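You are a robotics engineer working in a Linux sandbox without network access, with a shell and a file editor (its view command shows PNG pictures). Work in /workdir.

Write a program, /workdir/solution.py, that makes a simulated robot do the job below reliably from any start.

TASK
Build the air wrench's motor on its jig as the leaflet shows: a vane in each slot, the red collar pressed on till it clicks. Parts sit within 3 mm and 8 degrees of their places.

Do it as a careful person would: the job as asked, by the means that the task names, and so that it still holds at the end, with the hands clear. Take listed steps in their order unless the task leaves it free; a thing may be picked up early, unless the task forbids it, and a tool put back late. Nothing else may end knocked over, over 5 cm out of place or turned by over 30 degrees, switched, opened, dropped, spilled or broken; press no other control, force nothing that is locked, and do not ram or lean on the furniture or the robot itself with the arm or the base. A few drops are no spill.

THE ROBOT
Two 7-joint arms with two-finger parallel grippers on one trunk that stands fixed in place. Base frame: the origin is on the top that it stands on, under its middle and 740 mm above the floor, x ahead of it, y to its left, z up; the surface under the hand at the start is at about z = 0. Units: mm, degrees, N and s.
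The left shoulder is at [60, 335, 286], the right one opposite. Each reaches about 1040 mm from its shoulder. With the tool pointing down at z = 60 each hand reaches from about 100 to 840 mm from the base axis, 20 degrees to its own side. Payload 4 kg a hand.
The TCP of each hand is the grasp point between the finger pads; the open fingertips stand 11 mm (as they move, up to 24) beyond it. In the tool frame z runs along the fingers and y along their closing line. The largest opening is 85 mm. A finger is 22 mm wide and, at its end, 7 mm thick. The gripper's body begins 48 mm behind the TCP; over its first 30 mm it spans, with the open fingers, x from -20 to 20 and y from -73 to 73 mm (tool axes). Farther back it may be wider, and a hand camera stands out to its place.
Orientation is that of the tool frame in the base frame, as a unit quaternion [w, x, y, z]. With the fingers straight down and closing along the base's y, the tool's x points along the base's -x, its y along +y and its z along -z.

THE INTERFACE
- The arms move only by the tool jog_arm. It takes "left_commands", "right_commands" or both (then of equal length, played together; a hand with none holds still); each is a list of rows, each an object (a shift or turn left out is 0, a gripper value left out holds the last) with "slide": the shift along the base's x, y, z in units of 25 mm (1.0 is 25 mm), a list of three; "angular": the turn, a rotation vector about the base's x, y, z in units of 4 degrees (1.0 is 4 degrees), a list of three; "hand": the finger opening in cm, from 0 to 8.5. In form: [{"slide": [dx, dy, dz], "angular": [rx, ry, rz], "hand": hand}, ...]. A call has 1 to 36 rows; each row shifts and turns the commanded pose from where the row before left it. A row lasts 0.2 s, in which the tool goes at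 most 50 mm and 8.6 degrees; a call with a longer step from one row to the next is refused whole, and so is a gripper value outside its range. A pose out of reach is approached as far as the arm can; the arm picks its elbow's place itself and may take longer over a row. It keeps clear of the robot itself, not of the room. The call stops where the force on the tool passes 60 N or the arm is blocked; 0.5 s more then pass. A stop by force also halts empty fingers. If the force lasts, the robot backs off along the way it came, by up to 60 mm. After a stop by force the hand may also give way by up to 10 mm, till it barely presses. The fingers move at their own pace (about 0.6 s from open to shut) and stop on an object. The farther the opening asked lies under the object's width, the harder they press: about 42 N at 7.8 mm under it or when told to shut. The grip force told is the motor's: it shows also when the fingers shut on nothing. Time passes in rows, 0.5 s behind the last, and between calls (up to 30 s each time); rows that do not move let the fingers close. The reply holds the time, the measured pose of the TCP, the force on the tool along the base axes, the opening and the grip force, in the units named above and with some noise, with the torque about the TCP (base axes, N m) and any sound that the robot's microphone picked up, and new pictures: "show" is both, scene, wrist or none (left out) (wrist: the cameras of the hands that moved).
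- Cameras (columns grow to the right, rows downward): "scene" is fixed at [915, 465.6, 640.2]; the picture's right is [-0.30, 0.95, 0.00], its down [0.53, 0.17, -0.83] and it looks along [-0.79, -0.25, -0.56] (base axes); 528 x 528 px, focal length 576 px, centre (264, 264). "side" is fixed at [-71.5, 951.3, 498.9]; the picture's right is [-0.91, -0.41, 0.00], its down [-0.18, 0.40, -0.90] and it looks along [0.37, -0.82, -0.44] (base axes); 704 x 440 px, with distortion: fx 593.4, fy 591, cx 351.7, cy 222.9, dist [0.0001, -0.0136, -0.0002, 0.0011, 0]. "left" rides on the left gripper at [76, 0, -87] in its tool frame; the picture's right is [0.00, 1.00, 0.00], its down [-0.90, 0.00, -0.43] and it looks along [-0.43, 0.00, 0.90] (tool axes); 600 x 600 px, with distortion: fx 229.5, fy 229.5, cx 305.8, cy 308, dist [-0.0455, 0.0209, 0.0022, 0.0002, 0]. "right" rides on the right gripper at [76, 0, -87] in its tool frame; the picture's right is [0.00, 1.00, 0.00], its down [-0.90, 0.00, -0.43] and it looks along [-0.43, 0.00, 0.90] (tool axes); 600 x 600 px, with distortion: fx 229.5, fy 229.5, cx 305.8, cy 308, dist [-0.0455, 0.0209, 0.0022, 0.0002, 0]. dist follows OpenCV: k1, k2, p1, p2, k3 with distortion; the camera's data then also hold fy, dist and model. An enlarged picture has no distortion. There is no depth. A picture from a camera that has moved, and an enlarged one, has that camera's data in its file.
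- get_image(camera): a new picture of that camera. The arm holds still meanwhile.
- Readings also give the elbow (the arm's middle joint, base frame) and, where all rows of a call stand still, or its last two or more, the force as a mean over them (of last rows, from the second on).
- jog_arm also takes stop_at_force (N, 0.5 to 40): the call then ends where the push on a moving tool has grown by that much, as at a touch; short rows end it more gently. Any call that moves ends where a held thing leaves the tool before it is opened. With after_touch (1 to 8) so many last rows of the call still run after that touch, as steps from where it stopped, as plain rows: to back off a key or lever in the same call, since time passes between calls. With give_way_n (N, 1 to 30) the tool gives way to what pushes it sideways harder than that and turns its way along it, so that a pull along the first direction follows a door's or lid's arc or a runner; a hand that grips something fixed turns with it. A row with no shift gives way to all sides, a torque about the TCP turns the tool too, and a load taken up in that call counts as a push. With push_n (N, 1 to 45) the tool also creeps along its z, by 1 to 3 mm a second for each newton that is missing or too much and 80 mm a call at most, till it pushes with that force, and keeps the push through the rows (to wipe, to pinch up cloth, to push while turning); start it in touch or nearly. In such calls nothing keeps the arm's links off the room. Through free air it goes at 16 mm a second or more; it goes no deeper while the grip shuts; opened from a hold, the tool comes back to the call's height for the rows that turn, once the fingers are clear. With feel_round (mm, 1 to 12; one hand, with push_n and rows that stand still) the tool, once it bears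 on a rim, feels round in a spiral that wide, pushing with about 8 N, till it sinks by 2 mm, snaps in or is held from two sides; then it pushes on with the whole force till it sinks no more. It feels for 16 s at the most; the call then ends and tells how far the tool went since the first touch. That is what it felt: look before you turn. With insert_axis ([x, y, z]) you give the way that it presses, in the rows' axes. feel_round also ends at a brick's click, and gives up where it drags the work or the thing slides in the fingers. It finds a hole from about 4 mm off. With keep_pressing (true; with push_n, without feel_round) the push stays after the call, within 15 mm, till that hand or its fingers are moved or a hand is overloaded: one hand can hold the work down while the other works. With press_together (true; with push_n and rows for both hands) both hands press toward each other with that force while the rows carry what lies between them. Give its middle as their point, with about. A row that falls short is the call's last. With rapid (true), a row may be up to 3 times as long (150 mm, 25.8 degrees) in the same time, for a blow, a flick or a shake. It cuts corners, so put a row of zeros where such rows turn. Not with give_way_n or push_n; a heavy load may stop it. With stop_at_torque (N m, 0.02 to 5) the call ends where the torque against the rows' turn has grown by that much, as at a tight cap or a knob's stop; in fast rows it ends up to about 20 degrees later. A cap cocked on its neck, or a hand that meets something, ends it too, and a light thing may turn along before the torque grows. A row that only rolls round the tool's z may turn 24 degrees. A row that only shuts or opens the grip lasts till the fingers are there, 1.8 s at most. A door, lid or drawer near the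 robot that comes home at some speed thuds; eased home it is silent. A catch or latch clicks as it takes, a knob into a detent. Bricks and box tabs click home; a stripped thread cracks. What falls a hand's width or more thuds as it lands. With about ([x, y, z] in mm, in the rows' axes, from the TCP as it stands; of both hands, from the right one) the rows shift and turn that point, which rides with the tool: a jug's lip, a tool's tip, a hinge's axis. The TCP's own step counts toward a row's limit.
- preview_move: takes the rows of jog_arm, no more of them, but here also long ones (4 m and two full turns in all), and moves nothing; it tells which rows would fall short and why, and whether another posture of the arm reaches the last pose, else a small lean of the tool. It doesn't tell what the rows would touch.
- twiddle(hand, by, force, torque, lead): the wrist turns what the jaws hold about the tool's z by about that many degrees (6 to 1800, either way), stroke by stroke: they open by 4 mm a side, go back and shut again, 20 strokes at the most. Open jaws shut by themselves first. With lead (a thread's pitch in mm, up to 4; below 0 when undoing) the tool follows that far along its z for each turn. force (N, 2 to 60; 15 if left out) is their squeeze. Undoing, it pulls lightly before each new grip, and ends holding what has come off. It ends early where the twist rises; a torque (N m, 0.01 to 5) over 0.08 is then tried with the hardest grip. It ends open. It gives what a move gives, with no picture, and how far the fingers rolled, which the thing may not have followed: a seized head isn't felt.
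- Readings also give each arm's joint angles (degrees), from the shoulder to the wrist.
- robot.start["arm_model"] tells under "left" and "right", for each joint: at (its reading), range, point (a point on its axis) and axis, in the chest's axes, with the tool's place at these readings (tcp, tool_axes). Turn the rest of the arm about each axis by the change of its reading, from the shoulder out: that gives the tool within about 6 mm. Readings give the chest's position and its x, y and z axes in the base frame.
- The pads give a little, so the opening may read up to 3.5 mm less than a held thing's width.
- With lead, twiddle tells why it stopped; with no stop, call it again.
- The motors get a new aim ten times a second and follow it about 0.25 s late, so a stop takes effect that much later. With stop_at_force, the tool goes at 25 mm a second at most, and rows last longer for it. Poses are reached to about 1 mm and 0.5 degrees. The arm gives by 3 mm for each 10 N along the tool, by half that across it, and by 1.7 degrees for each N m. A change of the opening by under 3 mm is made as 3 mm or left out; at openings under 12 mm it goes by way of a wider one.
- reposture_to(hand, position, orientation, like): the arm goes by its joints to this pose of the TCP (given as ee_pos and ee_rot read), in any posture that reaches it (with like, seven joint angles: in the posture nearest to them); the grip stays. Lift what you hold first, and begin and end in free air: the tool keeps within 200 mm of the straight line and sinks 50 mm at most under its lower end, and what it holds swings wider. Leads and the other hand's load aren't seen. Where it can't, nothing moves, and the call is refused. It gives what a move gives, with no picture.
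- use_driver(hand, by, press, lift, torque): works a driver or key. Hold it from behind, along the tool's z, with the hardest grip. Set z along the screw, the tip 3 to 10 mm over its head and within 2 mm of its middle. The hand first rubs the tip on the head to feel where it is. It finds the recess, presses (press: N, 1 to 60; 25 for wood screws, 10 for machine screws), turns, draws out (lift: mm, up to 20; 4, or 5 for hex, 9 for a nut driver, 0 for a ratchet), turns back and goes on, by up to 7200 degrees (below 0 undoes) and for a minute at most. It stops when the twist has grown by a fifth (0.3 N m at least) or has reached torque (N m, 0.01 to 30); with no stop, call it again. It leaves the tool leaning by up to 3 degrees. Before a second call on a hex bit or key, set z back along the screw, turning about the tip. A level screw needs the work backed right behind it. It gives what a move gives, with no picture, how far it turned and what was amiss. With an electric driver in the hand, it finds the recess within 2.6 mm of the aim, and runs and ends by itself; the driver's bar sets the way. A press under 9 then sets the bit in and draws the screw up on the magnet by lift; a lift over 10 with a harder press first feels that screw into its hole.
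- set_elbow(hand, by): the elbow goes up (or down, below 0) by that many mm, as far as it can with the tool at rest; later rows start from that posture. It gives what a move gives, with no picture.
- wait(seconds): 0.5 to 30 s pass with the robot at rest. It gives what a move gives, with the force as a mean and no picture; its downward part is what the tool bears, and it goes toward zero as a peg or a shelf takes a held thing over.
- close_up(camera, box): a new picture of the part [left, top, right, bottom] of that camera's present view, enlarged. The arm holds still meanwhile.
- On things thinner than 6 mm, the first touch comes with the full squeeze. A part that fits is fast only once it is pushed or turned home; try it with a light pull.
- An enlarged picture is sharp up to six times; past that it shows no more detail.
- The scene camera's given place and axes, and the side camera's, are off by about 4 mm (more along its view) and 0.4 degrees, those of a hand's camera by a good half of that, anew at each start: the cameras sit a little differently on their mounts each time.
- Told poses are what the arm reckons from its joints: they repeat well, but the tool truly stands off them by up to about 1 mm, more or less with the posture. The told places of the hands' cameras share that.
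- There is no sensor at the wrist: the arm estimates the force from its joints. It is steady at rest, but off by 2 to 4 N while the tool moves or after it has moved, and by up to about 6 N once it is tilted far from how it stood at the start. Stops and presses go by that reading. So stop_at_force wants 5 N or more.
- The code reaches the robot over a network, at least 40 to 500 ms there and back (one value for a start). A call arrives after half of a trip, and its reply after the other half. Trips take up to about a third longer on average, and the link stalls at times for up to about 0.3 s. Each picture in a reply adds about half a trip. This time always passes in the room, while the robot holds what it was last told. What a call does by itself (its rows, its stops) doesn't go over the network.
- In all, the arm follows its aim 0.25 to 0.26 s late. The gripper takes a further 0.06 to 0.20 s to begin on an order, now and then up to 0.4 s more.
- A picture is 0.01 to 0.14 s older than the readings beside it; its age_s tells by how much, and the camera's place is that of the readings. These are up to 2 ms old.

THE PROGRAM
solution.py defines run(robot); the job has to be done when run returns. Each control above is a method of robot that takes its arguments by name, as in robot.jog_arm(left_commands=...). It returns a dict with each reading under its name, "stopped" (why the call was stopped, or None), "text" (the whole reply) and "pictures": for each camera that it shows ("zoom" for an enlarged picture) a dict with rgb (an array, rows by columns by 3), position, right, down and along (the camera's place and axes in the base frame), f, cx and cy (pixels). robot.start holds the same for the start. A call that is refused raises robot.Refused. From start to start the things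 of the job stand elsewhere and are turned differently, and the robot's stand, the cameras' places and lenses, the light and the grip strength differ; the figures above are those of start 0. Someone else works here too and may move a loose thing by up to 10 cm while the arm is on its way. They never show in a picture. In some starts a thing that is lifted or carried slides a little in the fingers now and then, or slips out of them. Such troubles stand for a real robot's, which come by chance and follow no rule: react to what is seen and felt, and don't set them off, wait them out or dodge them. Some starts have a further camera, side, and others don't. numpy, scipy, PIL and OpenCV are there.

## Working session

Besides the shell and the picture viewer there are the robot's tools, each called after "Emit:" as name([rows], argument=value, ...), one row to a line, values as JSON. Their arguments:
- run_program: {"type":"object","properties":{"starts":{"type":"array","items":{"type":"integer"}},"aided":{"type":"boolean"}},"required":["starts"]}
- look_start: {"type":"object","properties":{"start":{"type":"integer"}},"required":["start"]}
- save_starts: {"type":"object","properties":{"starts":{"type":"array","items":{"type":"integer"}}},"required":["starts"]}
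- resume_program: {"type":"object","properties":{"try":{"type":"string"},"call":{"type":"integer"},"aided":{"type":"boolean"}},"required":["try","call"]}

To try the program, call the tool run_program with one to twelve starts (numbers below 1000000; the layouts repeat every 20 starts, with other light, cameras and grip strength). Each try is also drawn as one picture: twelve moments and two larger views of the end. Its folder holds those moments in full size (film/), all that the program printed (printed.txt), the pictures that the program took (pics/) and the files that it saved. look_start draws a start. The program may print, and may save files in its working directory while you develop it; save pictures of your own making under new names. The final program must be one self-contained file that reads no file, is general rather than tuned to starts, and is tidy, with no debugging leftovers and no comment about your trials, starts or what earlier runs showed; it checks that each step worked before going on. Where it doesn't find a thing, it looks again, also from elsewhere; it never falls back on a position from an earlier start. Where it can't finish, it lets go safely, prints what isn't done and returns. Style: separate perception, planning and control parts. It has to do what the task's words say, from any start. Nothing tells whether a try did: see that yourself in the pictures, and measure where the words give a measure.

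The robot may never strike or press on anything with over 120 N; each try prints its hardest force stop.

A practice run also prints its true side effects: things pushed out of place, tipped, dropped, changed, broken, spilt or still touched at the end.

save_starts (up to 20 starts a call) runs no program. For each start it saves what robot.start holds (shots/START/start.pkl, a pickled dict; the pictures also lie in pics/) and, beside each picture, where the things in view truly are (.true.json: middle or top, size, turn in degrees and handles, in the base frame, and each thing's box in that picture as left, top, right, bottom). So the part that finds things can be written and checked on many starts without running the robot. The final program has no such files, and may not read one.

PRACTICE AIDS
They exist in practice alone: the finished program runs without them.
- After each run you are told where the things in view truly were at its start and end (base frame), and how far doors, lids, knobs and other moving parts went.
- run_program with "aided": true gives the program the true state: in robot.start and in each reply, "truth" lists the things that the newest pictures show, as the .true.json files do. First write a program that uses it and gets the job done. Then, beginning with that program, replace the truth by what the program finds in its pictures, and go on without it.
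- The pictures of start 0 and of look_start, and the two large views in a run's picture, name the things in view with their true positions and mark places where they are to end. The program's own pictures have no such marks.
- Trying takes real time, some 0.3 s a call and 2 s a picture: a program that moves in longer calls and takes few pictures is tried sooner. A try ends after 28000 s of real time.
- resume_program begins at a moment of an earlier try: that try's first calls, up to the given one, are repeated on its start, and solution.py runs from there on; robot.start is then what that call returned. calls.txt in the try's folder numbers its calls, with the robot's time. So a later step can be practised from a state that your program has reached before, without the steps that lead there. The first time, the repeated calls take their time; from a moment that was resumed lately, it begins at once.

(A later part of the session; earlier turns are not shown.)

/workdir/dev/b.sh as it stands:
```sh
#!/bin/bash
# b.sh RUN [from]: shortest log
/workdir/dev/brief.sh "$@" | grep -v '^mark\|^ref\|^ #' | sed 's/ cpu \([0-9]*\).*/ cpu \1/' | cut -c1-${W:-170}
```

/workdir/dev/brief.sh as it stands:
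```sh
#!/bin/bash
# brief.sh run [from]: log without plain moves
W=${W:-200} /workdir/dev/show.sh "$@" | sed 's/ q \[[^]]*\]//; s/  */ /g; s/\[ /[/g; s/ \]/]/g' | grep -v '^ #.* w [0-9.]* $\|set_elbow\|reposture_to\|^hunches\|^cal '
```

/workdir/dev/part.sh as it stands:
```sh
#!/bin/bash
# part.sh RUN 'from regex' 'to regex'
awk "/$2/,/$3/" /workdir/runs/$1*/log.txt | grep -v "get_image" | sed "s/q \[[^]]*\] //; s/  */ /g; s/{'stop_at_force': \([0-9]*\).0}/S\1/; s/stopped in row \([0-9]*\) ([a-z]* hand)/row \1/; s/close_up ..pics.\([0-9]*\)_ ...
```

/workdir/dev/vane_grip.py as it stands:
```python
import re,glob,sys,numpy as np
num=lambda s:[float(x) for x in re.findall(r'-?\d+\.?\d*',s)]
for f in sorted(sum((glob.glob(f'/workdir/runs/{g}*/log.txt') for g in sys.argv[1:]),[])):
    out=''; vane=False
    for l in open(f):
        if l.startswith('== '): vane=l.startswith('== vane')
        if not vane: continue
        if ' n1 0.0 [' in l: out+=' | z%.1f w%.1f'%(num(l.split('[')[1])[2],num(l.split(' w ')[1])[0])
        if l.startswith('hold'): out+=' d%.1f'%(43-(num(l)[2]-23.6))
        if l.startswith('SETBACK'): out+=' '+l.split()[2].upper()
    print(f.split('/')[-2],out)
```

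```bash
cd /workdir; W=220 dev/part.sh 054_start15 '== alloy' '== collar' | cut -c1-220 | head -60; python3 dev/vane_stats.py '054*' 6 2>&1 | tail -8; python3 dev/vane_grip.py runs/054_start15 runs/054_start17 2>&1 | tail
```

```text
== alloy end plate 0.0 @355 cpu 26 dow(24,1,60 y1 t1) bro(1,-0,38 y-0 t0) rot(-0,-0,73 y180 t0) cyl(1,-0,66 y1 t0) van(-11,6,67 y61 t0) van(-11,-7,67 y-60 t0) van(0,12,67 y-1 t0) van(-0,-12,67 y2 t0) van(10,6,67 y119 t0)
plan left 3.9 lean 0 0 width 58 72.0 goal [245. 10.42 89. ] 0
 #357 t500.8 l n11 7.2 [295.5, -206.4, 152.0] F [-0.2, -0.1, -0.7] g 0.1 w 72.3 
 #358 t502.1 l n4 [296.4, -206.4, 41.3] F [-0.8, -0.7, 0.9] g 0.1 w 72.3 
 #360 pic 403
confirm [ 296.01 -207.45 0. ] -24.35 was [ 296.35 -206.31 0. ] -24.51 fit 0.99 colours 0.87
 #361 t503.9 l n4 [295.7, -207.5, 33.1] F [-0.7, -0.8, 0.3] g 0.0 w 72.3 
 #362 t505.8 l n6 S7 [296.3, -207.4, 21.6] F [-0.3, -0.6, 0.4] g 0.1 w 72.3 
 #363 t507.4 l n1 0.0 [296.2, -207.4, 21.7] F [0.0, -0.8, 0.6] g 37.2 w 57.9 
ref None
 #364 t508.8 l n4 [296.4, -207.4, 41.6] F [-0.4, -1.3, -0.2] g 37.8 w 57.9 
 #366 t510.4 l n17 [295.5, -173.0, 54.0] F [-1.0, -0.8, 0.9] g 2.1 w 0.3 row 4: the held thing left the tool; the commanded pose is now the measured one 
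SETBACK it slipped out of the fingers
 #367 t511.8 l n1 6.7 [295.3, -173.0, 53.9] F [-1.3, -0.6, 0.8] g 0.3 w 67.2 
== alloy end plate 0.0 @367 cpu 27 dow(24,1,60 y1 t1) bro(1,-0,38 y-0 t0) rot(-0,-0,73 y180 t0) cyl(1,-0,66 y1 t0) van(-11,6,67 y61 t0) van(-11,-7,67 y-60 t0) van(0,12,67 y-1 t0) van(-0,-12,67 y2 t0) van(10,6,67 y119 t0)
 #369 t514.7 l n11 [279.9, -147.9, 211.3] F [-0.5, -1.1, 0.9] g 0.1 w 67.2 
 #370 t515.9 l n1 8.5 [280.1, -147.5, 209.8] F [0.0, -1.1, -0.1] g 0.0 w 85.2 
suspects [('alloy', [294.0, -207.0, -0.0]), ('alloy', [258.0, -359.0, 0.0])]
 #373 t518.6 l n4 [168.3, -130.5, 150.0] F [0.6, -0.5, 1.0] g 0.2 w 85.2 
 #374 pic 418
 #376 t521.1 l n6 [319.4, -249.4, 149.9] F [0.1, -0.4, 0.4] g 0.1 w 85.2 
 #377 pic 421
 #379 t523.5 l n7 [318.9, -32.7, 149.3] F [0.7, -1.1, 0.4] g 0.1 w 85.2 
 #380 pic 424
inspect alloy end plate [ 294.25 -207.08 -0. ] -> [ 294.6 -206.11 6. ] axis [0. 0. 1.] fit 1.0 true ([0.4, -0.9, 0.0], 0)
plan left 3.9 lean 0 0 width 58 72.0 goal [245. 10.42 89. ] 0
 #382 t531.6 l n7 7.2 [295.0, -205.9, 137.9] F [0.5, -0.4, 0.3] g 0.0 w 72.0 
 #383 t532.8 l n3 [294.3, -206.4, 40.7] F [-0.3, -0.2, 0.6] g 0.0 w 72.0 
 #385 pic 429
confirm [ 294.65 -206.52 0. ] -24.87 was [ 294.6 -206.11 0. ] -24.89 fit 1.0 colours 0.83
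 #386 t534.6 l n4 [295.1, -206.3, 33.7] F [0.4, -0.3, 0.2] g 0.1 w 72.0 
 #387 t536.4 l n6 S7 [295.1, -206.3, 22.1] F [0.3, -0.4, 0.8] g 0.1 w 72.0 
 #388 t538.1 l n1 0.0 [295.0, -206.3, 21.9] F [0.1, -0.6, 1.0] g 37.8 w 57.9 
ref None
 #389 t539.5 l n4 [295.1, -206.3, 42.1] F [-0.1, -0.4, -0.5] g 37.8 w 57.9 
 #391 t544.0 l n18 [245.0, 88.7, 160.2] F [-0.4, -0.8, 0.7] g 37.6 w 57.9 
 #392 pic 437
 #393 t545.7 l n5 [244.9, 88.5, 143.8] F [-0.2, -0.4, 0.1] g 37.5 w 57.9 
 #394 pic 439
hold [ 0.39 0.13 22.08] moved [0.02 0.13 0.18] [0.15 0.24 0.15] fit 0.99 true ([0.1, -0.2, -0.3], 0) tilt 0.43
 #395 pic 440
mark shaft [0.25 0.33 0. ] 0.0 fit 1.0
 #396 pic 441
mark dowel [1.11 1.69 0. ] 0.0 fit 1.0
 #397 t548.3 l n7 [245.3, 11.4, 143.8] F [0.3, -1.0, -0.5] g 37.2 w 57.9 
 #398 t549.9 l n5 S7 [245.7, 11.5, 137.2] F [-0.5, -0.6, 0.2] g 38.2 w 57.9 
 #399 t551.5 l n5 S7 [245.5, 11.2, 130.6] F [-0.3, -1.8, 0.7] g 38.3 w 57.9 
 #400 pic 445
hold [ 0.35 0.09 22.73] moved [-0.04 -0.04 0.65] [-0.01 -0.42 -0.28] fit 0.99 true ([-0.1, -0.7, -1.1], 0) tilt 0.29
 #401 t553.3 l n5 S7 [245.6, 11.3, 125.0] F [-0.1, -0.3, 0.3] g 37.8 w 57.9 
 #402 pic 447
hold [ 0.37 -0.12 22.67] moved [ 0.02 -0.2 -0.06] [-0.02 0.15 -0.02] fit 0.99 true ([1.0, -0.3, -0.7], 0) tilt 0.17
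 #403 t555.3 l n6 S7 [245.7, 11.7, 116.4] F [0.6, -1.3, 0.0] g 37.4 w 57.9 
 #404 t556.9 l n5 S7 [245.2, 11.7, 110.9] F [-0.2, 0.2, 2.8] g 37.8 w 57.9 
 #405 pic 450
hold [ 0.35 -0.24 22.26] moved [-0.02 -0.12 -0.41] [-0.01 -0.2 0.15] fit 0.99 true ([0.3, 0.4, -0.4], 0) tilt 0.16
lowered [245.4 11.32 88.64] [245.05 10.83 89. ]
 #406 t558.1 l n1 6.7 [245.3, 11.7, 110.0] F [0.0, 0.8, 1.0] g 0.0 w 67.2 
 #407 t559.7 l n5 [245.0, 11.6, 145.5] F [-0.1, -0.8, 0.1] g 0.0 w 67.2 
 #408 pic 453
out 2.4 05415 -150 l err r-0.2 t0.2 drop 8.1 F r-0.0 t-0.1 z2.4 hold x-8 lean 0.5 swing -0.3
out 2.0 05415 150 r err r0.3 t0.2 drop 7.9 F r-0.5 t-0.4 z2.9 hold x-8 lean -0.7 swing -0.3
out 1.0 05417 -90 l err r0.0 t0.2 drop 8.7 F r1.0 t-0.4 z1.6 hold x-8 lean 0.8 swing -0.0
out 0.6 05415 -90 l err r-0.5 t-0.4 drop 8.7 F r-0.1 t-1.1 z0.4 hold x-8 lean 0.1 swing -0.4
out 0.6 05417 -150 l err r-0.2 t-0.3 drop 9.0 F r1.1 t-0.2 z2.9 hold x-8 lean -0.9 swing -0.5
out 0.3 05415 90 l err r-0.3 t0.5 drop 8.0 F r-0.2 t0.1 z3.8 hold x8 lean 0.5 swing -0.2
8 [-0.   0.3  0.3  0.6  0.6  1.   2.   2.4]
```

Emit:
run_program(starts=[5,6,9,10,12,13], aided=true)

```text
start 5: the program ran to its end; ended at 668 s after 471 calls; force stops 0; side effects: none; picture: runs/055_start5/film.png
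truly, at the start (base frame, mm): long dowel middle [315.0, 160.0, 54.0], turned -90.0 degrees; bronze end plate middle [258.0, 357.0, 8.0], turned -172.0 degrees; slotted rotor middle [387.0, 203.0, 40.0], turned -40.0 degrees; motor cylinder middle [134.0, 230.0, 24.0], turned 166.0 degrees; fibre vane middle [200.0, -110.0, 30.0], turned -90.0 degrees; fibre vane middle [200.0, -140.0, 30.0], turned -90.0 degrees; fibre vane middle [200.0, -170.0, 30.0], turned -90.0 degrees; fibre vane middle [200.0, -200.0, 30.0], turned -90.0 degrees; fibre vane middle [200.0, -230.0, 30.0], turned -90.0 degrees; fibre vane middle [200.0, -260.0, 30.0], turned -90.0 degrees; alloy end plate middle [473.0, -241.0, 6.0], turned -54.0 degrees; rotor bearing middle [381.0, -131.0, 4.0], turned -95.0 degrees; snap collar middle [274.0, -111.0, 5.0], turned 42.0 degrees; leaflet middle [532.0, 98.0, 133.0], turned -90.0 degrees; tool oil tin middle [607.0, -550.0, 55.0], turned -76.0 degrees
truly, at the end (base frame, mm): long dowel middle [268.0, 10.0, 60.0], turned -89.0 degrees; bronze end plate middle [245.0, 10.0, 38.0], turned -90.0 degrees; slotted rotor middle [245.0, 10.0, 73.0], turned -91.0 degrees; motor cylinder middle [245.0, 10.0, 66.0], turned -90.0 degrees; fibre vane middle [235.0, 16.0, 67.0], turned -31.0 degrees; fibre vane middle [234.0, 4.0, 67.0], turned -150.0 degrees; fibre vane middle [245.0, 21.0, 67.0], turned -90.0 degrees; fibre vane middle [245.0, -3.0, 67.0], turned -90.0 degrees; fibre vane middle [255.0, 15.0, 67.0], turned 30.0 degrees; fibre vane middle [256.0, 3.0, 67.0], turned -30.0 degrees; alloy end plate middle [245.0, 10.0, 95.0], turned -92.0 degrees; rotor bearing middle [245.0, 10.0, 97.0], turned -94.0 degrees; snap collar middle [245.0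, 10.0, 106.0], turned 43.0 degrees
The motor is built.

start 6: the program ran to its end; ended at 624 s after 451 calls; force stops 0; side effects: none; picture: runs/055_start6/film.png
truly, at the start (base frame, mm): long dowel middle [315.0, 160.0, 54.0], turned -90.0 degrees; bronze end plate middle [298.0, 100.0, 8.0], turned 49.0 degrees; slotted rotor middle [380.0, 134.0, 40.0], turned -39.0 degrees; motor cylinder middle [138.0, 108.0, 24.0], turned -171.0 degrees; fibre vane middle [200.0, -110.0, 30.0], turned -90.0 degrees; fibre vane middle [200.0, -140.0, 30.0], turned -90.0 degrees; fibre vane middle [200.0, -170.0, 30.0], turned -90.0 degrees; fibre vane middle [200.0, -200.0, 30.0], turned -90.0 degrees; fibre vane middle [200.0, -230.0, 30.0], turned -90.0 degrees; fibre vane middle [200.0, -260.0, 30.0], turned -90.0 degrees; alloy end plate middle [261.0, -340.0, 6.0], turned -168.0 degrees; rotor bearing middle [338.0, -6.0, 4.0], turned 123.0 degrees; snap collar middle [394.0, -128.0, 5.0], turned -4.0 degrees; leaflet middle [522.0, 49.0, 133.0], turned -90.0 degrees
truly, at the end (base frame, mm): long dowel middle [268.0, 10.0, 60.0], turned -89.0 degrees; bronze end plate middle [245.0, 10.0, 38.0], turned -91.0 degrees; slotted rotor middle [245.0, 11.0, 73.0], turned -31.0 degrees; motor cylinder middle [245.0, 10.0, 66.0], turned -92.0 degrees; fibre vane middle [235.0, 16.0, 67.0], turned -30.0 degrees; fibre vane middle [234.0, 4.0, 67.0], turned -150.0 degrees; fibre vane middle [245.0, 22.0, 67.0], turned -91.0 degrees; fibre vane middle [245.0, -2.0, 67.0], turned -92.0 degrees; fibre vane middle [255.0, 16.0, 67.0], turned 30.0 degrees; fibre vane middle [256.0, 4.0, 67.0], turned -31.0 degrees; alloy end plate middle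 [245.0, 11.0, 95.0], turned -94.0 degrees; rotor bearing middle [245.0, 11.0, 97.0], turned 107.0 degrees; snap collar middle [245.0, 11.0, 106.0], turned -4.0 degrees
The motor is built.

start 9: the program ran to its end; ended at 945 s after 644 calls; force stops 0; side effects: none; picture: runs/055_start9/film.png
truly, at the start (base frame, mm): long dowel middle [315.0, 160.0, 54.0], turned -90.0 degrees; bronze end plate middle [122.0, -24.0, 8.0], turned -162.0 degrees; slotted rotor middle [322.0, -181.0, 40.0], turned -100.0 degrees; motor cylinder middle [141.0, 197.0, 24.0], turned 8.0 degrees; fibre vane middle [200.0, -110.0, 30.0], turned -90.0 degrees; fibre vane middle [200.0, -140.0, 30.0], turned -90.0 degrees; fibre vane middle [200.0, -170.0, 30.0], turned -90.0 degrees; fibre vane middle [200.0, -200.0, 30.0], turned -90.0 degrees; fibre vane middle [200.0, -230.0, 30.0], turned -90.0 degrees; fibre vane middle [200.0, -260.0, 30.0], turned -90.0 degrees; alloy end plate middle [133.0, -186.0, 6.0], turned -38.0 degrees; rotor bearing middle [317.0, 95.0, 4.0], turned 43.0 degrees; snap collar middle [337.0, -198.0, 5.0], turned 49.0 degrees; leaflet middle [550.0, 23.0, 133.0], turned -91.0 degrees; tool oil tin middle [607.0, -550.0, 55.0], turned -76.0 degrees
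truly, at the end (base frame, mm): long dowel middle [269.0, 11.0, 60.0], turned -92.0 degrees; bronze end plate middle [246.0, 10.0, 38.0], turned -89.0 degrees; slotted rotor middle [245.0, 10.0, 73.0], turned -91.0 degrees; motor cylinder middle [246.0, 10.0, 66.0], turned -89.0 degrees; fibre vane middle [236.0, 16.0, 67.0], turned -30.0 degrees; fibre vane middle [234.0, 4.0, 67.0], turned -149.0 degrees; fibre vane middle [246.0, 22.0, 67.0], turned -93.0 degrees; fibre vane middle [246.0, -1.0, 67.0], turned -90.0 degrees; fibre vane middle [257.0, 16.0, 67.0], turned 30.0 degrees; fibre vane middle [255.0, 5.0, 67.0], turned -30.0 degrees; alloy end plate middle [246.0, 11.0, 95.0], turned -89.0 degrees; rotor bearing middle [245.0, 11.0, 97.0], turned -2.0 degrees; snap collar middle [245.0, 10.0, 106.0], turned 49.0 degrees
vane: it slipped out of the fingers
vane: the fingers didn't close on it
vane: the fingers didn't close on it
vane: the fingers didn't close on it
vane: there is no way to take it
The motor is built.

start 10: the program ran to its end; ended at 749 s after 485 calls; force stops 0; side effects: none; picture: runs/055_start10/film.png
truly, at the start (base frame, mm): long dowel middle [365.0, 310.0, 54.0], turned -90.0 degrees; bronze end plate middle [179.0, 251.0, 8.0], turned 120.0 degrees; slotted rotor middle [296.0, 421.0, 40.0], turned -145.0 degrees; motor cylinder middle [348.0, 254.0, 24.0], turned -55.0 degrees; fibre vane middle [250.0, 40.0, 30.0], turned -90.0 degrees; fibre vane middle [250.0, 10.0, 30.0], turned -90.0 degrees; fibre vane middle [250.0, -20.0, 30.0], turned -90.0 degrees; fibre vane middle [250.0, -50.0, 30.0], turned -90.0 degrees; fibre vane middle [250.0, -80.0, 30.0], turned -90.0 degrees; fibre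 vane middle [250.0, -110.0, 30.0], turned -90.0 degrees; alloy end plate middle [308.0, -226.0, 6.0], turned -60.0 degrees; rotor bearing middle [82.0, -83.0, 4.0], turned -100.0 degrees; snap collar middle [405.0, 161.0, 5.0], turned -160.0 degrees; leaflet middle [574.0, 128.0, 133.0], turned -95.0 degrees
truly, at the end (base frame, mm): long dowel middle [318.0, 159.0, 60.0], turned -121.0 degrees; bronze end plate middle [295.0, 160.0, 38.0], turned -90.0 degrees; slotted rotor middle [295.0, 159.0, 73.0], turned 150.0 degrees; motor cylinder middle [295.0, 159.0, 66.0], turned -91.0 degrees; fibre vane middle [284.0, 166.0, 67.0], turned -29.0 degrees; fibre vane middle [284.0, 153.0, 67.0], turned 30.0 degrees; fibre vane middle [295.0, 171.0, 67.0], turned -90.0 degrees; fibre vane middle [295.0, 147.0, 67.0], turned 88.0 degrees; fibre vane middle [306.0, 166.0, 67.0], turned -149.0 degrees; fibre vane middle [305.0, 153.0, 67.0], turned 148.0 degrees; alloy end plate middle [295.0, 159.0, 95.0], turned -91.0 degrees; rotor bearing middle [295.0, 159.0, 97.0], turned -99.0 degrees; snap collar middle [295.0, 159.0, 106.0], turned -161.0 degrees
dowel: it didn't go in
The motor is built.

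start 12: the program ran to its end; ended at 771 s after 464 calls; force stops 0; side effects: none; picture: runs/055_start12/film.png
truly, at the start (base frame, mm): long dowel middle [251.0, -18.0, 54.0], turned -45.0 degrees; bronze end plate middle [352.0, -46.0, 8.0], turned 177.0 degrees; slotted rotor middle [241.0, -148.0, 40.0], turned 45.0 degrees; motor cylinder middle [405.0, -138.0, 24.0], turned -175.0 degrees; fibre vane middle [361.0, -290.0, 30.0], turned -45.0 degrees; fibre vane middle [382.0, -311.0, 30.0], turned -45.0 degrees; fibre vane middle [403.0, -332.0, 30.0], turned -45.0 degrees; fibre vane middle [424.0, -354.0, 30.0], turned -45.0 degrees; fibre vane middle [445.0, -375.0, 30.0], turned -45.0 degrees; fibre vane middle [467.0, -396.0, 30.0], turned -45.0 degrees; alloy end plate middle [348.0, -522.0, 6.0], turned 167.0 degrees; rotor bearing middle [290.0, -268.0, 4.0], turned 132.0 degrees; snap collar middle [300.0, -377.0, 5.0], turned 132.0 degrees; leaflet middle [532.0, 31.0, 133.0], turned -46.0 degrees
truly, at the end (base frame, mm): long dowel middle [324.0, -157.0, 60.0], turned -75.0 degrees; bronze end plate middle [308.0, -173.0, 38.0], turned -45.0 degrees; slotted rotor middle [308.0, -173.0, 73.0], turned 73.0 degrees; motor cylinder middle [308.0, -173.0, 66.0], turned -46.0 degrees; fibre vane middle [297.0, -175.0, 67.0], turned 13.0 degrees; fibre vane middle [304.0, -185.0, 67.0], turned 73.0 degrees; fibre vane middle [300.0, -164.0, 67.0], turned -46.0 degrees; fibre vane middle [316.0, -181.0, 67.0], turned -46.0 degrees; fibre vane middle [311.0, -162.0, 67.0], turned -107.0 degrees; fibre vane middle [321.0, -170.0, 67.0], turned 12.0 degrees; alloy end plate middle [307.0, -172.0, 95.0], turned -48.0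 degrees; rotor bearing middle [307.0, -173.0, 97.0], turned 147.0 degrees; snap collar middle [308.0, -173.0, 106.0], turned 102.0 degrees; leaflet middle [532.0, 31.0, 133.0], turned -46.0 degrees
The motor is built.

start 13: the program ran to its end; ended at 655 s after 473 calls; force stops 0; side effects: none; picture: runs/055_start13/film.png
truly, at the start (base frame, mm): long dowel middle [365.0, 310.0, 54.0], turned -90.0 degrees; bronze end plate middle [245.0, 287.0, 8.0], turned -148.0 degrees; slotted rotor middle [231.0, 447.0, 40.0], turned -66.0 degrees; motor cylinder middle [137.0, 92.0, 24.0], turned -59.0 degrees; fibre vane middle [250.0, 40.0, 30.0], turned -90.0 degrees; fibre vane middle [250.0, 10.0, 30.0], turned -90.0 degrees; fibre vane middle [250.0, -20.0, 30.0], turned -90.0 degrees; fibre vane middle [250.0, -50.0, 30.0], turned -90.0 degrees; fibre vane middle [250.0, -80.0, 30.0], turned -90.0 degrees; fibre vane middle [250.0, -110.0, 30.0], turned -90.0 degrees; alloy end plate middle [361.0, -141.0, 6.0], turned 115.0 degrees; rotor bearing middle [389.0, 29.0, 4.0], turned -66.0 degrees; snap collar middle [144.0, 183.0, 5.0], turned 59.0 degrees; leaflet middle [583.0, 63.0, 133.0], turned -91.0 degrees
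truly, at the end (base frame, mm): long dowel middle [318.0, 159.0, 60.0], turned -120.0 degrees; bronze end plate middle [295.0, 160.0, 38.0], turned -90.0 degrees; slotted rotor middle [295.0, 159.0, 73.0], turned -150.0 degrees; motor cylinder middle [295.0, 159.0, 66.0], turned -90.0 degrees; fibre vane middle [285.0, 165.0, 67.0], turned -30.0 degrees; fibre vane middle [285.0, 154.0, 67.0], turned 29.0 degrees; fibre vane middle [295.0, 172.0, 67.0], turned -90.0 degrees; fibre vane middle [295.0, 148.0, 67.0], turned 90.0 degrees; fibre vane middle [305.0, 165.0, 67.0], turned -151.0 degrees; fibre vane middle [305.0, 154.0, 67.0], turned 150.0 degrees; alloy end plate middle [295.0, 159.0, 95.0], turned -91.0 degrees; rotor bearing middle [295.0, 159.0, 97.0], turned -49.0 degrees; snap collar middle [295.0, 159.0, 106.0], turned 45.0 degrees
bronze end plate: it slipped out of the fingers
The motor is built.
```

```bash
cd /workdir; dev/b.sh 055_start9 | grep -n '' | sed -n '/slipped/,$p' | cut -c1-200 | head -60
```

```text
53:SETBACK it slipped out of the fingers
54:== vane 150 @212 cpu 20
55:suspects [('vane',[231.0,12.0,89.0]),('vane',[206.0,-56.0,-0.0])]
56:inspect vane [231.49 12.18 89.13] -> [227.45 25.87 49.92] axis [0.4 0.28 0.87] fit -0.05 true ([-21.4,-82.9,-41.9],75)
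57:inspect vane [205.98 -55.54 -0.] -> [206.48 -55.89 6.92] axis [0.62 0.74 0.25] fit 0.86 true ([-0.5,-1.1,1.1],75)
58:plan left 41.0 lean 10 25 width 9.5 23.5 goal [371.49 -49.52 1.5] 90
59:touch False at -0.77 advance 0.41
60:SETBACK the fingers didn't close on it
61:== vane 150 @247 cpu 36
62:suspects [('vane',[214.0,-63.0,-0.0]),('vane',[226.0,8.0,89.0])]
63:inspect vane [213.78 -62.99 -0.] -> [214.17 -62.86 1.5] axis [0.73 0.68 -0.] fit 0.77 true ([-0.2,-0.1,0.5],90)
64:plan left 42.3 lean 12 12 width 9.5 23.5 goal [371.65 -49.87 1.5] 90
65:touch False at -1.7 advance 0.4
66:SETBACK the fingers didn't close on it
67:== vane 150 @269 cpu 43
68:suspects [('vane',[216.0,-66.0,-0.0]),('vane',[226.0,4.0,89.0])]
69:inspect vane [216.26 -66.14 -0.] -> [216.62 -65.8 1.5] axis [-0.67 -0.74 -0.] fit 0.84 true ([0.4,-0.2,0.5],90)
70:plan left 43.6 lean 25 25 width 9.5 23.5 goal [382.34 -57.88 1.5] 90
71:touch False at -1.39 advance 0.37
72:SETBACK the fingers didn't close on it
73:== vane 150 @291 cpu 52
74:suspects [('vane',[218.0,-65.0,0.0]),('vane',[227.0,3.0,89.0])]
75:inspect vane [217.8 -64.86 0.] -> [218.06 -64.94 1.5] axis [0.67 0.74 0.] fit 0.84 true ([-0.1,-0.1,0.5],90)
76:shove left [252.58 -63.17 25.44] [182.67 -66.76 25.44]
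77:SETBACK there is no way to take it
78:== vane 150 @309 cpu 61
79:suspects [('vane',[164.0,-68.0,0.0])]
80:inspect vane [164.38 -68.09 0.] -> [164.17 -67.77 1.5] axis [-0.68 -0.74 0.] fit 0.83 true ([-0.2,-0.2,0.5],90)
81:plan left 33.1 lean 10 10 width 9.5 23.5 goal [357.74 -90.55 1.5] 90
82:touch False at -1.49 advance 0.41
83:put down [353.91 -88.8 1.51] 90 lean 10
84:lowered [354.08 -89.31 1.32] [353.91 -88.8 1.51]
85:== vane 150 @337 cpu 70
86:suspects [('vane',[365.0,-72.0,-0.0])]
87:inspect vane [364.9 -71.56 -0.] -> [365.01 -70.7 1.5] axis [0.49 0.87 -0.] fit 0.85 true ([-0.0,-0.3,0.5],90)
88:plan left 4.6 lean 45 45 width 9.5 23.5 goal [364.73 -70.22 0.] 0
89:touch False at -1.61 advance 0.29
90:put down [364.74 -70.22 0.] 0 lean 45
91:lowered [365.18 -69.98 -0.1] [364.74 -70.22 0.]
92:== vane 150 @366 cpu 78
93:plan right 12.8 lean 0 0 width 3 17.0 goal [235.05 16.12 54.3] 0
94:confirm [364.34 -70.07 0.] -210.41 was [364.74 -70.22 0.] -210.24 fit 1.0 colours 1.0
95:hold [-7.94 0.45 61.1] moved [-0.21 0.45 0.2] [-0.7 -0.3 0.] fit 1.0 true ([-0.6,-0.7,0.3],1) tilt 0.59
96:lowered [235.08 16.85 52.52] [234.64 16.33 53.]
97:seat [-0.72 -0.35 0.] [0. 0. 1.19] fit 0.93 colours 0.75
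98:== vane -150 @401 cpu 80
99:plan left 14.6 lean 0 0 width 3 17.0 goal [234.67 4.69 54.3] 0
100:confirm [200.45 -139.97 8.] -269.94 was [199.28 -139.94 8.] 89.85 fit 1.0 colours 1.0
101:hold [-8.5 0.4 60.7] moved [-0.4 0.4 0.32] [-0.55 -0.56 0.] fit 1.0 true ([0.2,-0.4,-0.8],0) tilt 0.63
102:lowered [235.26 5.32 52.6] [235.04 4.81 53.]
103:seat [1.14 -0.01 0.] [0. 0. 0.02] fit 1.0 colours 1.0
104:== vane 90 @431 cpu 81
105:plan left 14.5 lean 0 0 width 3 17.0 goal [245.12 21.88 54.3] 0
106:confirm [200.23 -170.44 8.] 89.68 was [199.2 -169.94 8.] 89.85 fit 1.0 colours 1.0
107:hold [7.57 0.06 59.3] moved [-0.57 0.06 -0.1] [-0.14 -0.8 -0.] fit 1.0 true ([-0.1,0.0,0.1],0) tilt 0.86
108:lowered [245.35 22.48 54.21] [245.36 22.78 54.3]
109:seat [0.62 -0.55 0.] [0. 0. -2.42] fit 0.62 colours 0.25
110:seat [0.67 -0.43 0.] [0. 0. -0.44] fit 0.82 colours 1.0
111:== vane -90 @459 cpu 82
112:plan left 13.0 lean 0 0 width 3 17.0 goal [245.02 -1.32 54.3] 0
```

```bash
cd /workdir && dev/b.sh 054_start15 | sed -n '/== bearing/,$p' | cut -c1-200 | head -20; dev/b.sh 054_start15 | head -30 | cut -c1-200
```

```text
== bearing 0.0 @408 cpu 36
SETBACK there is no way to take it
== bearing 0.0 @408 cpu 36
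recognise bearing 0.1 [-98.93 112.63 0.] [-96.85 105.97 0.] 0 fit 0.13 colours 0.08
suspects []
recognise bearing 0.14 [41.55 -48.97 0.] [42.31 -53.82 0.] 0 fit 0.42 colours 0.15
suspects []
recognise bearing 0.78 [258.11 -355.02 0.] [258. -354.78 0.] 0 fit 0.98 colours 0.95
suspects []
plan left 13.9 lean 10 10 width 28 42.0 goal [245. 10.42 99.4] 0
confirm [258.51 -355.95 0.] 0.0 was [258. -354.78 0.] 0.0 fit 0.93 colours 1.0
hold [-6.3 -0.14 27.84] moved [0.1 -0.14 0.23] [0.95 0.83 0.] fit 0.96 true ([-0.2,0.3,0.5],0) tilt 1.34
lowered [245.91 10.49 109.12] [245.5 10.79 99.4]
touch 15.62
pressed -0.48 False
seat [0.35 0.85 0.] [0. 0. 0.] fit 0.95 colours 0.88
== collar 0.0 @465 cpu 40
plan left 7.1 lean 0 0 width 22 36.0 goal [245. 10.42 101.] 0
confirm [376.84 -296.5 0.] 0.0 was [376.53 -295.58 0.] 0.0 fit 0.98 colours 1.0
hold [0.18 -0.15 27.12] moved [0.08 -0.15 -0.08] [-0.14 0.81 -0.] fit 0.97 true ([-0.1,-0.2,0.6],0) tilt 0.84
recognise jig 0.82 [241. 10.65 0.] [240.56 11.16 0.] 0 fit 1.0 colours 0.94
leaflet 0.71 [472.52 141.34 0.] 6.03
CAL left [0.4 2.59 6.4] [0.12 -0.1 -0.05] [245. 10.42 0.]
recognise stand 0.84 [314.82 196.27 0.] [314.99 195.62 0.] 0 fit 1.0 colours 0.93
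recognise rotor 0.66 [132.82 124.27 0.] [132.11 124.22 0.] -29 fit 0.79 colours 0.55
recognise cylinder 0.45 [224.82 202.27 0.] [225.35 206.71 0.] -234 fit 0.92 colours 0.61
recognise bronze end plate 0.33 [114.82 -99.73 0.] [116.36 -106.14 0.] 20 fit 0.17 colours 0.54
recognise bearing 0.1 [8.82 -59.73 0.] [-0.38 -51.84 0.] 0 fit 0.54 colours 0.12
recognise alloy end plate 0.07 [126.82 134.27 0.] [122.58 139.08 0.] -90 fit 0.15 colours 0.04
CAL right [0.95 -4.18 6.52] [0.39 0.04 0.01] [245.23 10.3 0.]
recognise alloy end plate 0.85 [297.87 -207.3 0.] [296.35 -206.31 0.] -25 fit 0.94 colours 0.91
recognise bronze end plate 0.85 [113.87 -119.3 0.] [113.93 -118.68 0.] -9 fit 0.97 colours 0.97
recognise collar 0.67 [375.87 -293.3 0.] [376.53 -295.58 0.] 0 fit 0.8 colours 0.94
recognise rack 0.59 [201.87 -183.3 0.] [199.8 -185.07 0.] 0 fit 0.98 colours 0.88
== dowel 0.0 @61 cpu 11
plan right 0.0 lean 0 0 width 5 19.0 goal [268.23 10.3 14.] 0
confirm [315.05 160.55 8.] -269.97 was [315.01 160.62 8.] -269.97 fit 1.0 colours 1.0
hold [-0.86 0.34 96.57] moved [-0.76 0.34 0.07] [-0.05 -0.58 -0.] fit 0.9 true ([-0.2,0.4,0.4],0) tilt 0.51
lowered [269.1 11.58 20.13] [268.41 10.14 14.]
touch 5.36
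pressed -1.44 False
seat [-1.19 -1.66 0.] [0. 0. 0.] fit 1.0 colours 1.0
== bronze end plate 0.0 @97 cpu 12
plan left 18.7 lean 20 20 width 58 72.0 goal [245.23 10.3 30.] 0
confirm [113.31 -119.35 0.] -8.98 was [113.93 -118.68 0.] -8.85 fit 0.94 colours 0.99
hold [-8.32 0.03 25.68] moved [-0.14 0.03 -0.07] [-0.02 -0.83 -0.62] fit 0.96 true ([-0.3,-0.6,0.3],0) tilt 1.06
hold [-8.31 -0.06 25.7] moved [0.01 -0.09 0.02] [0.09 0.05 0.34] fit 0.97 true ([-0.1,0.2,-0.0],1) tilt 0.21
hold [-8.36 0.08 25.39] moved [-0.05 0.14 -0.32] [0.11 -0.32 0.23] fit 0.94 true ([-0.2,-0.3,-0.4],0) tilt 0.35
lowered [244.71 9.71 30.2] [244.81 10.32 30.]
seat [-0.14 -0.8 0.06] [0.41 0.02 -0.23] fit 0.99 colours 1.0
```

```bash
cd /workdir && W=200 dev/part.sh 055_start9 '== vane 150 @247' '== vane 150 @291' | cut -c1-200 | grep -v ' pic \|preview' | head -60; W=200 dev/part.sh 055_start9 '== vane 150 @309' '== vane 150 @337' | cut -c1-200 | grep -v ' pic \|preview' | tail -22
```

```text
== vane 150 @247 cpu 36 dow(24,-0,60 y0 t1) bro(-0,-0,38 y1 t0) rot(-0,-0,73 y2 t0) cyl(1,-0,66 y1 t0)
 #249 t393.7 l n14 [205.0, -13.8, 210.3] F [2.2, -0.1, 1.3] g 0.1 w 24.0 
 #250 t395.1 l n1 8.5 [205.1, -13.9, 209.9] F [1.6, -0.7, 1.1] g 0.0 w 85.1 
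suspects [('vane', [214.0, -63.0, -0.0]), ('vane', [226.0, 8.0, 89.0])]
 #253 t398.4 l n8 [126.8, 3.3, 149.7] F [0.1, -0.4, 0.8] g 0.1 w 85.1 
 #256 t400.7 l n6 [276.6, -95.6, 148.8] F [-1.1, -1.3, 0.1] g 0.1 w 85.1 
 #259 t403.1 l n6 [238.8, 111.4, 149.6] F [-0.9, -1.9, 1.4] g 0.1 w 85.1 
inspect vane [213.78 -62.99 -0. ] -> [214.17 -62.86 1.5 ] axis [ 0.73 0.68 -0. ] fit 0.77 true ([-0.2, -0.1, 0.5], 90)
plan left 42.3 lean 12 12 width 9.5 23.5 goal [371.65 -49.87 1.5 ] 90
 #262 t411.7 l n8 2.35 [207.0, -66.5, 139.8] F [-0.7, -0.4, 2.2] g 0.0 w 24.0 
 #263 t412.9 l n3 [206.9, -66.1, 42.5] F [-0.9, -2.1, 2.3] g 0.0 w 24.0 
 #265 t414.4 l n4 [206.8, -66.5, 34.5] F [-0.1, -1.2, 3.5] g 0.2 w 23.7 
 #266 t416.6 l n8 S7 [207.1, -66.4, 25.5] F [-0.7, 1.4, 6.2] g 0.8 w 24.0 
touch False at -1.7 advance 0.4
 #267 t417.4 l n1 [207.1, -66.4, 25.6] F [-0.6, 0.5, 2.3] g 0.1 w 24.0 
 #268 t418.6 l n1 0.0 [207.1, -68.2, 28.1] F [-2.2, -3.1, 6.9] g 32.9 w 0.0 
 #269 t420.0 l n1 2.35 [207.1, -68.0, 28.2] F [-2.2, -2.2, 0.3] g 0.0 w 24.0 
SETBACK the fingers didn't close on it
== vane 150 @269 cpu 43 dow(24,-0,60 y0 t1) bro(-0,-0,38 y1 t0) rot(-0,-0,73 y2 t0) cyl(1,-0,66 y1 t0)
 #271 t423.3 l n13 [205.2, -14.1, 209.7] F [-0.7, -1.7, 1.7] g 0.1 w 24.0 
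 #272 t424.5 l n1 8.5 [205.1, -14.2, 209.6] F [-0.6, -0.9, 2.4] g 0.0 w 85.1 
suspects [('vane', [216.0, -66.0, -0.0]), ('vane', [226.0, 4.0, 89.0])]
 #275 t427.9 l n8 [129.0, -0.0, 149.3] F [1.4, -0.2, 1.7] g 0.0 w 85.1 
 #278 t430.3 l n6 [278.8, -98.7, 149.7] F [0.0, -0.2, 0.7] g 0.0 w 85.1 
 #281 t432.6 l n6 [241.3, 108.6, 148.8] F [0.4, -2.6, 0.8] g 0.1 w 85.1 
inspect vane [216.26 -66.14 -0. ] -> [216.62 -65.8 1.5 ] axis [-0.67 -0.74 -0. ] fit 0.84 true ([0.4, -0.2, 0.5], 90)
plan left 43.6 lean 25 25 width 9.5 23.5 goal [382.34 -57.88 1.5 ] 90
 #284 t443.8 l n17 2.35 [211.9, -71.2, 143.0] F [-0.7, -0.2, 2.0] g 0.2 w 24.0 
 #285 t445.2 l n3 [212.1, -71.5, 43.5] F [-1.7, -0.3, 1.2] g 0.0 w 24.0 
 #287 t446.7 l n4 [212.2, -71.2, 36.0] F [-1.2, -0.1, 2.8] g 0.0 w 24.0 
 #288 t448.9 l n8 S7 [212.1, -71.6, 26.4] F [0.0, 0.2, 5.3] g 0.1 w 24.0 
touch False at -1.39 advance 0.37
 #289 t449.6 l n1 [211.9, -71.2, 27.1] F [-0.8, -0.1, 0.6] g 0.1 w 24.0 
 #290 t451.0 l n1 0.0 [212.1, -72.3, 29.2] F [-1.9, -1.7, 6.1] g 32.7 w 0.0 
 #291 t452.2 l n1 2.35 [212.1, -71.9, 27.3] F [-0.9, -1.7, 2.4] g 0.0 w 24.0 
SETBACK the fingers didn't close on it
== vane 150 @291 cpu 52 dow(24,-0,60 y0 t1) bro(-0,-0,38 y1 t0) rot(-0,-0,73 y2 t0) cyl(1,-0,66 y1 t0)
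 #315 t491.2 l n6 [140.6, 105.8, 150.5] F [0.1, -1.5, 1.0] g 0.1 w 85.1 
 #318 t493.8 l n8 [167.3, -139.0, 149.9] F [1.1, 0.3, 2.4] g 0.0 w 85.1 
 #321 t496.4 l n7 [327.4, -2.8, 150.2] F [-1.5, -2.9, 2.9] g 0.0 w 85.1 
inspect vane [164.38 -68.09 0. ] -> [164.17 -67.77 1.5 ] axis [-0.68 -0.74 0. ] fit 0.83 true ([-0.2, -0.2, 0.5], 90)
plan left 33.1 lean 10 10 width 9.5 23.5 goal [357.74 -90.55 1.5 ] 90
 #324 t505.6 l n7 2.35 [177.2, -53.9, 141.0] F [-1.0, 0.3, 1.0] g 0.0 w 23.7 
 #325 t506.8 l n3 [177.6, -53.1, 43.1] F [-2.0, -0.7, 2.3] g 0.1 w 23.7 
 #327 t508.3 l n4 [177.4, -53.8, 34.7] F [-1.5, -0.4, 3.5] g 0.0 w 23.7 
 #328 t510.4 l n8 S7 [177.7, -53.2, 25.5] F [-0.7, 0.0, 4.7] g 0.5 w 23.7 
touch False at -1.49 advance 0.41
 #329 t511.2 l n1 [177.7, -52.9, 26.2] F [-0.6, 0.1, 3.3] g 0.0 w 23.7 
 #330 t512.4 l n1 0.0 [177.7, -52.9, 26.3] F [-0.6, 0.2, 3.4] g 42.7 w 9.6 
ref None
 #331 t513.8 l n4 [177.5, -53.2, 46.0] F [-0.7, -1.4, 2.1] g 42.9 w 9.6 
put down [353.91 -88.8 1.51] 90 lean 10
 #333 t517.4 l n13 [374.6, -53.3, 58.3] F [-2.3, -1.6, 2.3] g 42.7 w 9.6 
 #334 t518.2 l n1 [374.5, -53.1, 40.4] F [-0.9, -0.5, 3.1] g 42.5 w 9.6 
 #335 t520.3 l n8 S7 [375.0, -53.4, 26.2] F [0.1, -0.7, 3.3] g 42.0 w 9.6 row 8: TOUCH 
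lowered [354.08 -89.31 1.32] [353.91 -88.8 1.51]
 #336 t521.3 l n1 1.85 [375.0, -53.4, 26.1] F [-0.7, -1.5, 2.4] g 0.0 w 18.9 
 #337 t524.5 l n13 [375.1, -53.0, 154.1] F [-0.8, -2.1, 2.6] g 0.0 w 18.9 
== vane 150 @337 cpu 70 dow(24,-0,60 y0 t1) bro(-0,-0,38 y1 t0) rot(-0,-0,73 y2 t0) cyl(1,-0,66 y1 t0)
```

```bash
cd /workdir && cat src/40_arm.py
```

```text
# ======================================================================================
# Control: one arm and its camera
# ======================================================================================

class Setback(Exception):
    """A step went wrong in a way that another try may mend."""


class Arm:
    MOST_ROWS = 36
    TOUCH = 7.0    # the growth in force that counts as a touch
    AXIAL_GIVE, SIDE_GIVE, OUTWARD_GIVE = 0.3, 0.15, 0.1    # mm for each N

    def __init__(self, robot, side):
        self.robot, self.side = robot, side
        start = robot.start
        second_joint = np.array(start["arm_model"][side]["point"][1])
        self.reach = Reach(start["chest position"] + second_joint @ np.array(start["chest axes"]))
        self._read(start)
        self.aim, self._readings = self.pose, 1    # the commanded pose, from which rows count
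        self.load, self.held = None, None          # the part in the fingers, and its pose in the tool frame
        self.load_width = 0.0
        self.parked = self.clicked = False
        self.camera = Camera(self)

    def _read(self, reply):
        w, x, y, z = reply[f"{self.side}_ee_rot"]
        self.pose = shift(*reply[f"{self.side}_ee_pos"])
        self.pose[:3, :3] = Rotation.from_quat([x, y, z, w]).as_matrix()
        self.opening = float(reply[f"{self.side}_gripper_width"])
        self.force = np.array(reply[f"{self.side}_wrist_force"], float)
        self.joints, self.elbow = reply[f"{self.side}_joint angles"], reply[f"{self.side}_elbow"]

    @property
    def roll(self):
        """The tool's turn against the arm, on the side of 0 on which the last joint stands."""
        by_joint = 180 + self.joints[6] * (1 if self.side == "right" else -1)
        return by_joint + wrapped(self.reach.roll(self.pose) - by_joint)

    def shape(self):
        """The hand with its load, in the tool frame."""
        hand = hand_shape(float(np.clip(round(self.opening), 0, 85)))
        return hand if self.load is None else hand + part_shape(self.load.kind).at(self.held)

    def _rows(self, poses):
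        return [{"slide": ((origin(pose) - origin(before)) / 25).tolist(),
                 "angular": (rotation_vector(pose @ inverse(before)) / 4).tolist()}
                for before, pose in zip([self.aim] + poses, poses)]

    def can_follow(self, poses):
        every = -(-len(poses) // (self.MOST_ROWS - 1))
        rows = self._rows(poses[::-every][::-1])
        return "fall short" not in self.robot.preview_move(**{f"{self.side}_commands": rows})["text"]

    def jog(self, poses, opening=None, **options):
        """Takes the tool through the poses, a row for each, till it is stopped. Gives the last reply."""
        poses = [row for before, pose in zip([self.aim] + poses, poses) for row in straight(before, pose, 45)]
        for first in range(0, len(poses), self.MOST_ROWS):
            chunk = poses[first:first + self.MOST_ROWS]
            rows = self._rows(chunk)
            if opening is not None:
                rows[0]["hand"] = min(opening, 85.0) / 10
            reply = self.robot.jog_arm(**{f"{self.side}_commands": rows}, **options)
            self._read(reply)
            self.clicked |= any(sound in reply["text"] for sound in ("click", "snap"))
            self.aim, self._readings = (self.pose, 1) if reply["stopped"] else (chunk[-1], self._readings)
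            if self.load is not None and not self.grips(self.load_width):
                raise Setback("it slipped out of the fingers")
            if reply["stopped"]:
                break
        return reply

    def is_at(self, pose):
        return apart(self.pose, pose) < 2.5 and angle_between(self.pose, pose) < 2.0

    def follow(self, poses, opening=None):
        """Takes the tool through poses in free air."""
        goal = poses[-1]
        stopped = self.jog(poses, opening)["stopped"]
        if not self.is_at(goal):
            self.aim, self._readings = self.pose, 1
            if not stopped and apart(self.pose, goal) < 25:
                stopped = self.jog(straight(self.aim, goal, 4))["stopped"]
        if stopped or not self.is_at(goal):
            self.aim = self.pose
            raise Setback(f"the {self.side} arm didn't get through: {stopped or 'out of reach'}")
        # The commanded pose isn't told; each reading scatters about it.
        self._readings = min(self._readings + 1, 6)
        self.aim = blend(self.aim, self.pose, 1 / self._readings)

    def glide(self, goal, step=12.0):
        """A straight move through free air that ends slowly, for the arm is exact only when slow."""
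        near = blend(goal, self.aim, min(1.0, 3.0 / max(apart(goal, self.aim), 1e-6)))
        self.follow(straight(self.aim, near, step) + straight(near, goal, 1.0))

    def feel_along(self, poses, force=TOUCH):
        """A slow move that ends at a touch. Tells whether it got to the end untouched."""
        return not self.jog(poses, stop_at_force=force)["stopped"] and self.is_at(poses[-1])

    def rise(self, height):
        """Goes straight up, slowly at first, till the hand and its load are above this height."""
        by = height - self.shape().at(self.aim).bottom
        if by > 0:
            first = raised(self.aim, min(by, 12))
            self.follow(straight(self.aim, first, 4) + (straight(first, raised(self.aim, by), 12) if by > 12 else []))

    def raise_elbow(self):
        """The elbow sinks to one side as the tool turns; this brings it back up."""
        lack = self.reach.elbow_height(self.pose) - self.elbow[2]
        if lack > 20:
            self._read(self.robot.set_elbow(hand=self.side, by=float(lack - 4)))

    def unwind(self):
        """Goes back to the plain posture; the tool strays meanwhile and needs room."""
        x, y, z, w = Rotation.from_matrix(self.aim[:3, :3]).as_quat().tolist()
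        try:
            self._read(self.robot.reposture_to(hand=self.side, position=origin(self.aim).tolist(), orientation=[w, x, y, z],
                                               like=[float(angle) for angle in self.reach.joints(self.aim)]))
        except self.robot.Refused:
            return
        self.aim, self._readings = self.pose, 1

    def grip(self, opening):
        self.jog([self.aim], opening)

    def grips(self, width):
        """Whether the fingers stand as far apart as they would on a thing of this width."""
        return abs(self.opening - width + 0.4) < min(2.5, width / 2)

    def twiddle(self, by):
        """Turns what stands between the fingers about the vertical, and lets it go. Gives how far it went."""
        reply = self.robot.twiddle(hand=self.side, by=-float(by))
        self._read(reply)
        self.aim, self._readings = self.pose, 1
        return -float(reply["fingers rolled"])

    def feel_round(self):
        """From a touch, lets the load find its way down in a small spiral."""
        self.jog([self.aim] * 2, push_n=10.0, feel_round=3.0, insert_axis=[0, 0, -1])
        self.aim, self._readings = raised(self.pose, -10 * self.AXIAL_GIVE), 0

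    def press(self, force, lowest, home):
        """From a touch, pushes straight down with up to this force. Gives the height that the TCP reached.

        It ends early at a click, at the lowest height, or when the tool stands still at or below home.
        Under load the arm gives upward and outward from its shoulder; the aim makes up for both.
        """
        start, rest, outward = origin(self.pose), self.force, direction(self.reach.azimuth(self.pose))
        heights = [np.inf, np.inf, start[2]]
        for _ in range(30):
            load, bottomed = self.force - rest, heights[-1] < home and heights[-3] - heights[-1] < 0.4
            if self.clicked or bottomed or load[2] > force - 2 or heights[-1] < lowest:
                break
            more = min(force - load[2], 8.0)
            stray = (origin(self.pose) - start - self.SIDE_GIVE * load) * [1, 1, 0]
            step = -more * (self.OUTWARD_GIVE * outward + [0, 0, self.AXIAL_GIVE]) - 0.5 * stray
            stopped = self.jog(straight(self.aim, shift(*step) @ self.aim, 1.2))["stopped"]
            heights.append(self.pose[2, 3])
            if stopped:
                break
        self.jog(straight(self.aim, shift(*(start + [0, 0, 1] - origin(self.aim))) @ self.aim, 2.5))
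        return min(heights)


class Camera:
    """The camera on an arm's hand."""
    SHARPEST = 6.0    # the greatest enlargement that shows more

    def __init__(self, arm):
        self.arm, self.correction = arm, np.eye(4)
        self.jig = None    # the jig's pose as this arm reckons it; the two arms differ a little
        self.latest = self._wide(arm.robot.start)
        self.mount = inverse(arm.pose) @ self.latest.told

    def _wide(self, reply):
        view = View(reply["pictures"][self.arm.side], self.correction)
        view.hide(gripper_shape(round(self.arm.opening)).at(self.arm.pose).outlines)
        return view

    def wide(self):
        self.latest = self._wide(self.arm.robot.get_image(camera=self.arm.side))
        return self.latest

    def close(self, point, size):
        """An enlarged picture that shows about size mm around the point."""
        pose, lens = self.arm.pose @ self.mount @ self.correction, self.latest
        side = min(lens.rgb.shape[:2])
        depth = max((point - origin(pose)) @ pose[:3, 2], 20.0)
        span = int(np.clip(size * lens.focal[0] / depth, side / self.SHARPEST, side))
        left, top = np.clip(lens.project(point, pose) - span / 2, 0, side - span).astype(int).tolist()
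        reply = self.arm.robot.close_up(camera=self.arm.side, box=[left, top, left + span, top + span])
        return View(reply["pictures"]["zoom"], self.correction, lens.mat)


class Crew:
    """The two arms at the bench: one works while the other is parked."""

    def __init__(self, robot):
        self.arms = {side: Arm(robot, side) for side in ("left", "right")}
        self.reaches = {side: arm.reach for side, arm in self.arms.items()}
        self.bench = Bench([reach.shoulder for reach in self.reaches.values()])
        self.busy = None

    def holder(self):
        return next((arm for arm in self.arms.values() if arm.load is not None), None)

    def obstacles(self, arm, load=None):
        others = [other.shape().at(other.pose) for other in self.arms.values() if other is not arm]
        return self.bench.things(without=load or arm.load) + others

    def _route(self, arm, goal):
        return route(arm.reach, arm.aim, arm.roll, goal, arm.shape(), self.obstacles(arm), arm.load is not None)

    def travel(self, arm, goal, opening=None):
        """Takes the tool to the goal, above all that stands on the bench."""
        way = self._route(arm, goal)
        if way is not None and (abs(arm.joints[2]) > 75 or not arm.can_follow(way[0] + way[1])):
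            self._unwind(arm)
            way = self._route(arm, goal)
            way = way if way is not None and arm.can_follow(way[0] + way[1]) else None
        if way is None:
            raise Setback(f"the {arm.side} arm has no way there")
        arm.follow(way[0], opening)
        arm.raise_elbow()
        if way[1]:
            arm.follow(way[1])

    def could_carry(self, arm, part, plan):
        """Whether the arm, from just above the part, can follow the whole plan."""
        pick, goal = plan.grasp.tool, raised(plan.place, 20)
        body = hand_shape(plan.grasp.width) + part_shape(part.kind).at(plan.grasp.held)
        way = route(arm.reach, pick, arm.roll, goal, body, self.obstacles(arm, part), False)
        return way is not None and arm.can_follow([pick] + way[0] + way[1])

    def _unwind(self, arm):
        """Sorts the arm's joints out, high up and where its upper arm stands nearly upright."""
        azimuth = arm.reach.azimuth(arm.aim)
        for swing in (0, 25, -25, 50, -50):
            spot = arm.reach.shoulder + 340 * direction(azimuth + swing)
            tool = pointing_down([*spot[:2], 290], azimuth + swing + np.clip(arm.roll, 45, 315))
            if arm.shape().at(tool).gaps(self.obstacles(arm), far=60).min() < 60:
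                continue
            way = self._route(arm, tool)
            if way is not None and arm.can_follow(way[0] + way[1]):
                arm.follow(way[0] + way[1])
                arm.raise_elbow()
                arm.unwind()
                return

    def park(self, arm):
        """Swings the arm out to its own side, as far as there is room; by a low way, if there is one."""
        azimuths = np.array([85, 60, 35, 10, -15, -35]) * np.sign(arm.reach.shoulder[1])
        for ceiling, azimuth, (out, height) in product((400, np.inf), azimuths, ((360, 220), (290, 200), (230, 200))):
            spot = arm.reach.shoulder + out * direction(azimuth)
            tool = pointing_down([*spot[:2], height], azimuth + np.clip(arm.roll, 100, 260))
            way = self._route(arm, tool) if arm.shape().at(tool).gaps(self.obstacles(arm)).min() >= 20 else None
            if way is not None and max(pose[2, 3] for pose in way[0]) < ceiling:
                self.travel(arm, tool)
                if abs(arm.joints[2]) > 12:
                    arm.unwind()
                arm.parked = True
                return
        raise Setback(f"there is no room to park the {arm.side} arm")

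    def use(self, side):
        """The arm of this side, with the other one out of its way."""
        for other in self.arms.values():
            if other.side != side and not other.parked:
                self.park(other)
        arm, self.busy = self.arms[side], side
        arm.parked = False
        if arm.camera.jig is not None:
            self.bench.fixtures["jig"] = arm.camera.jig
        return arm
```

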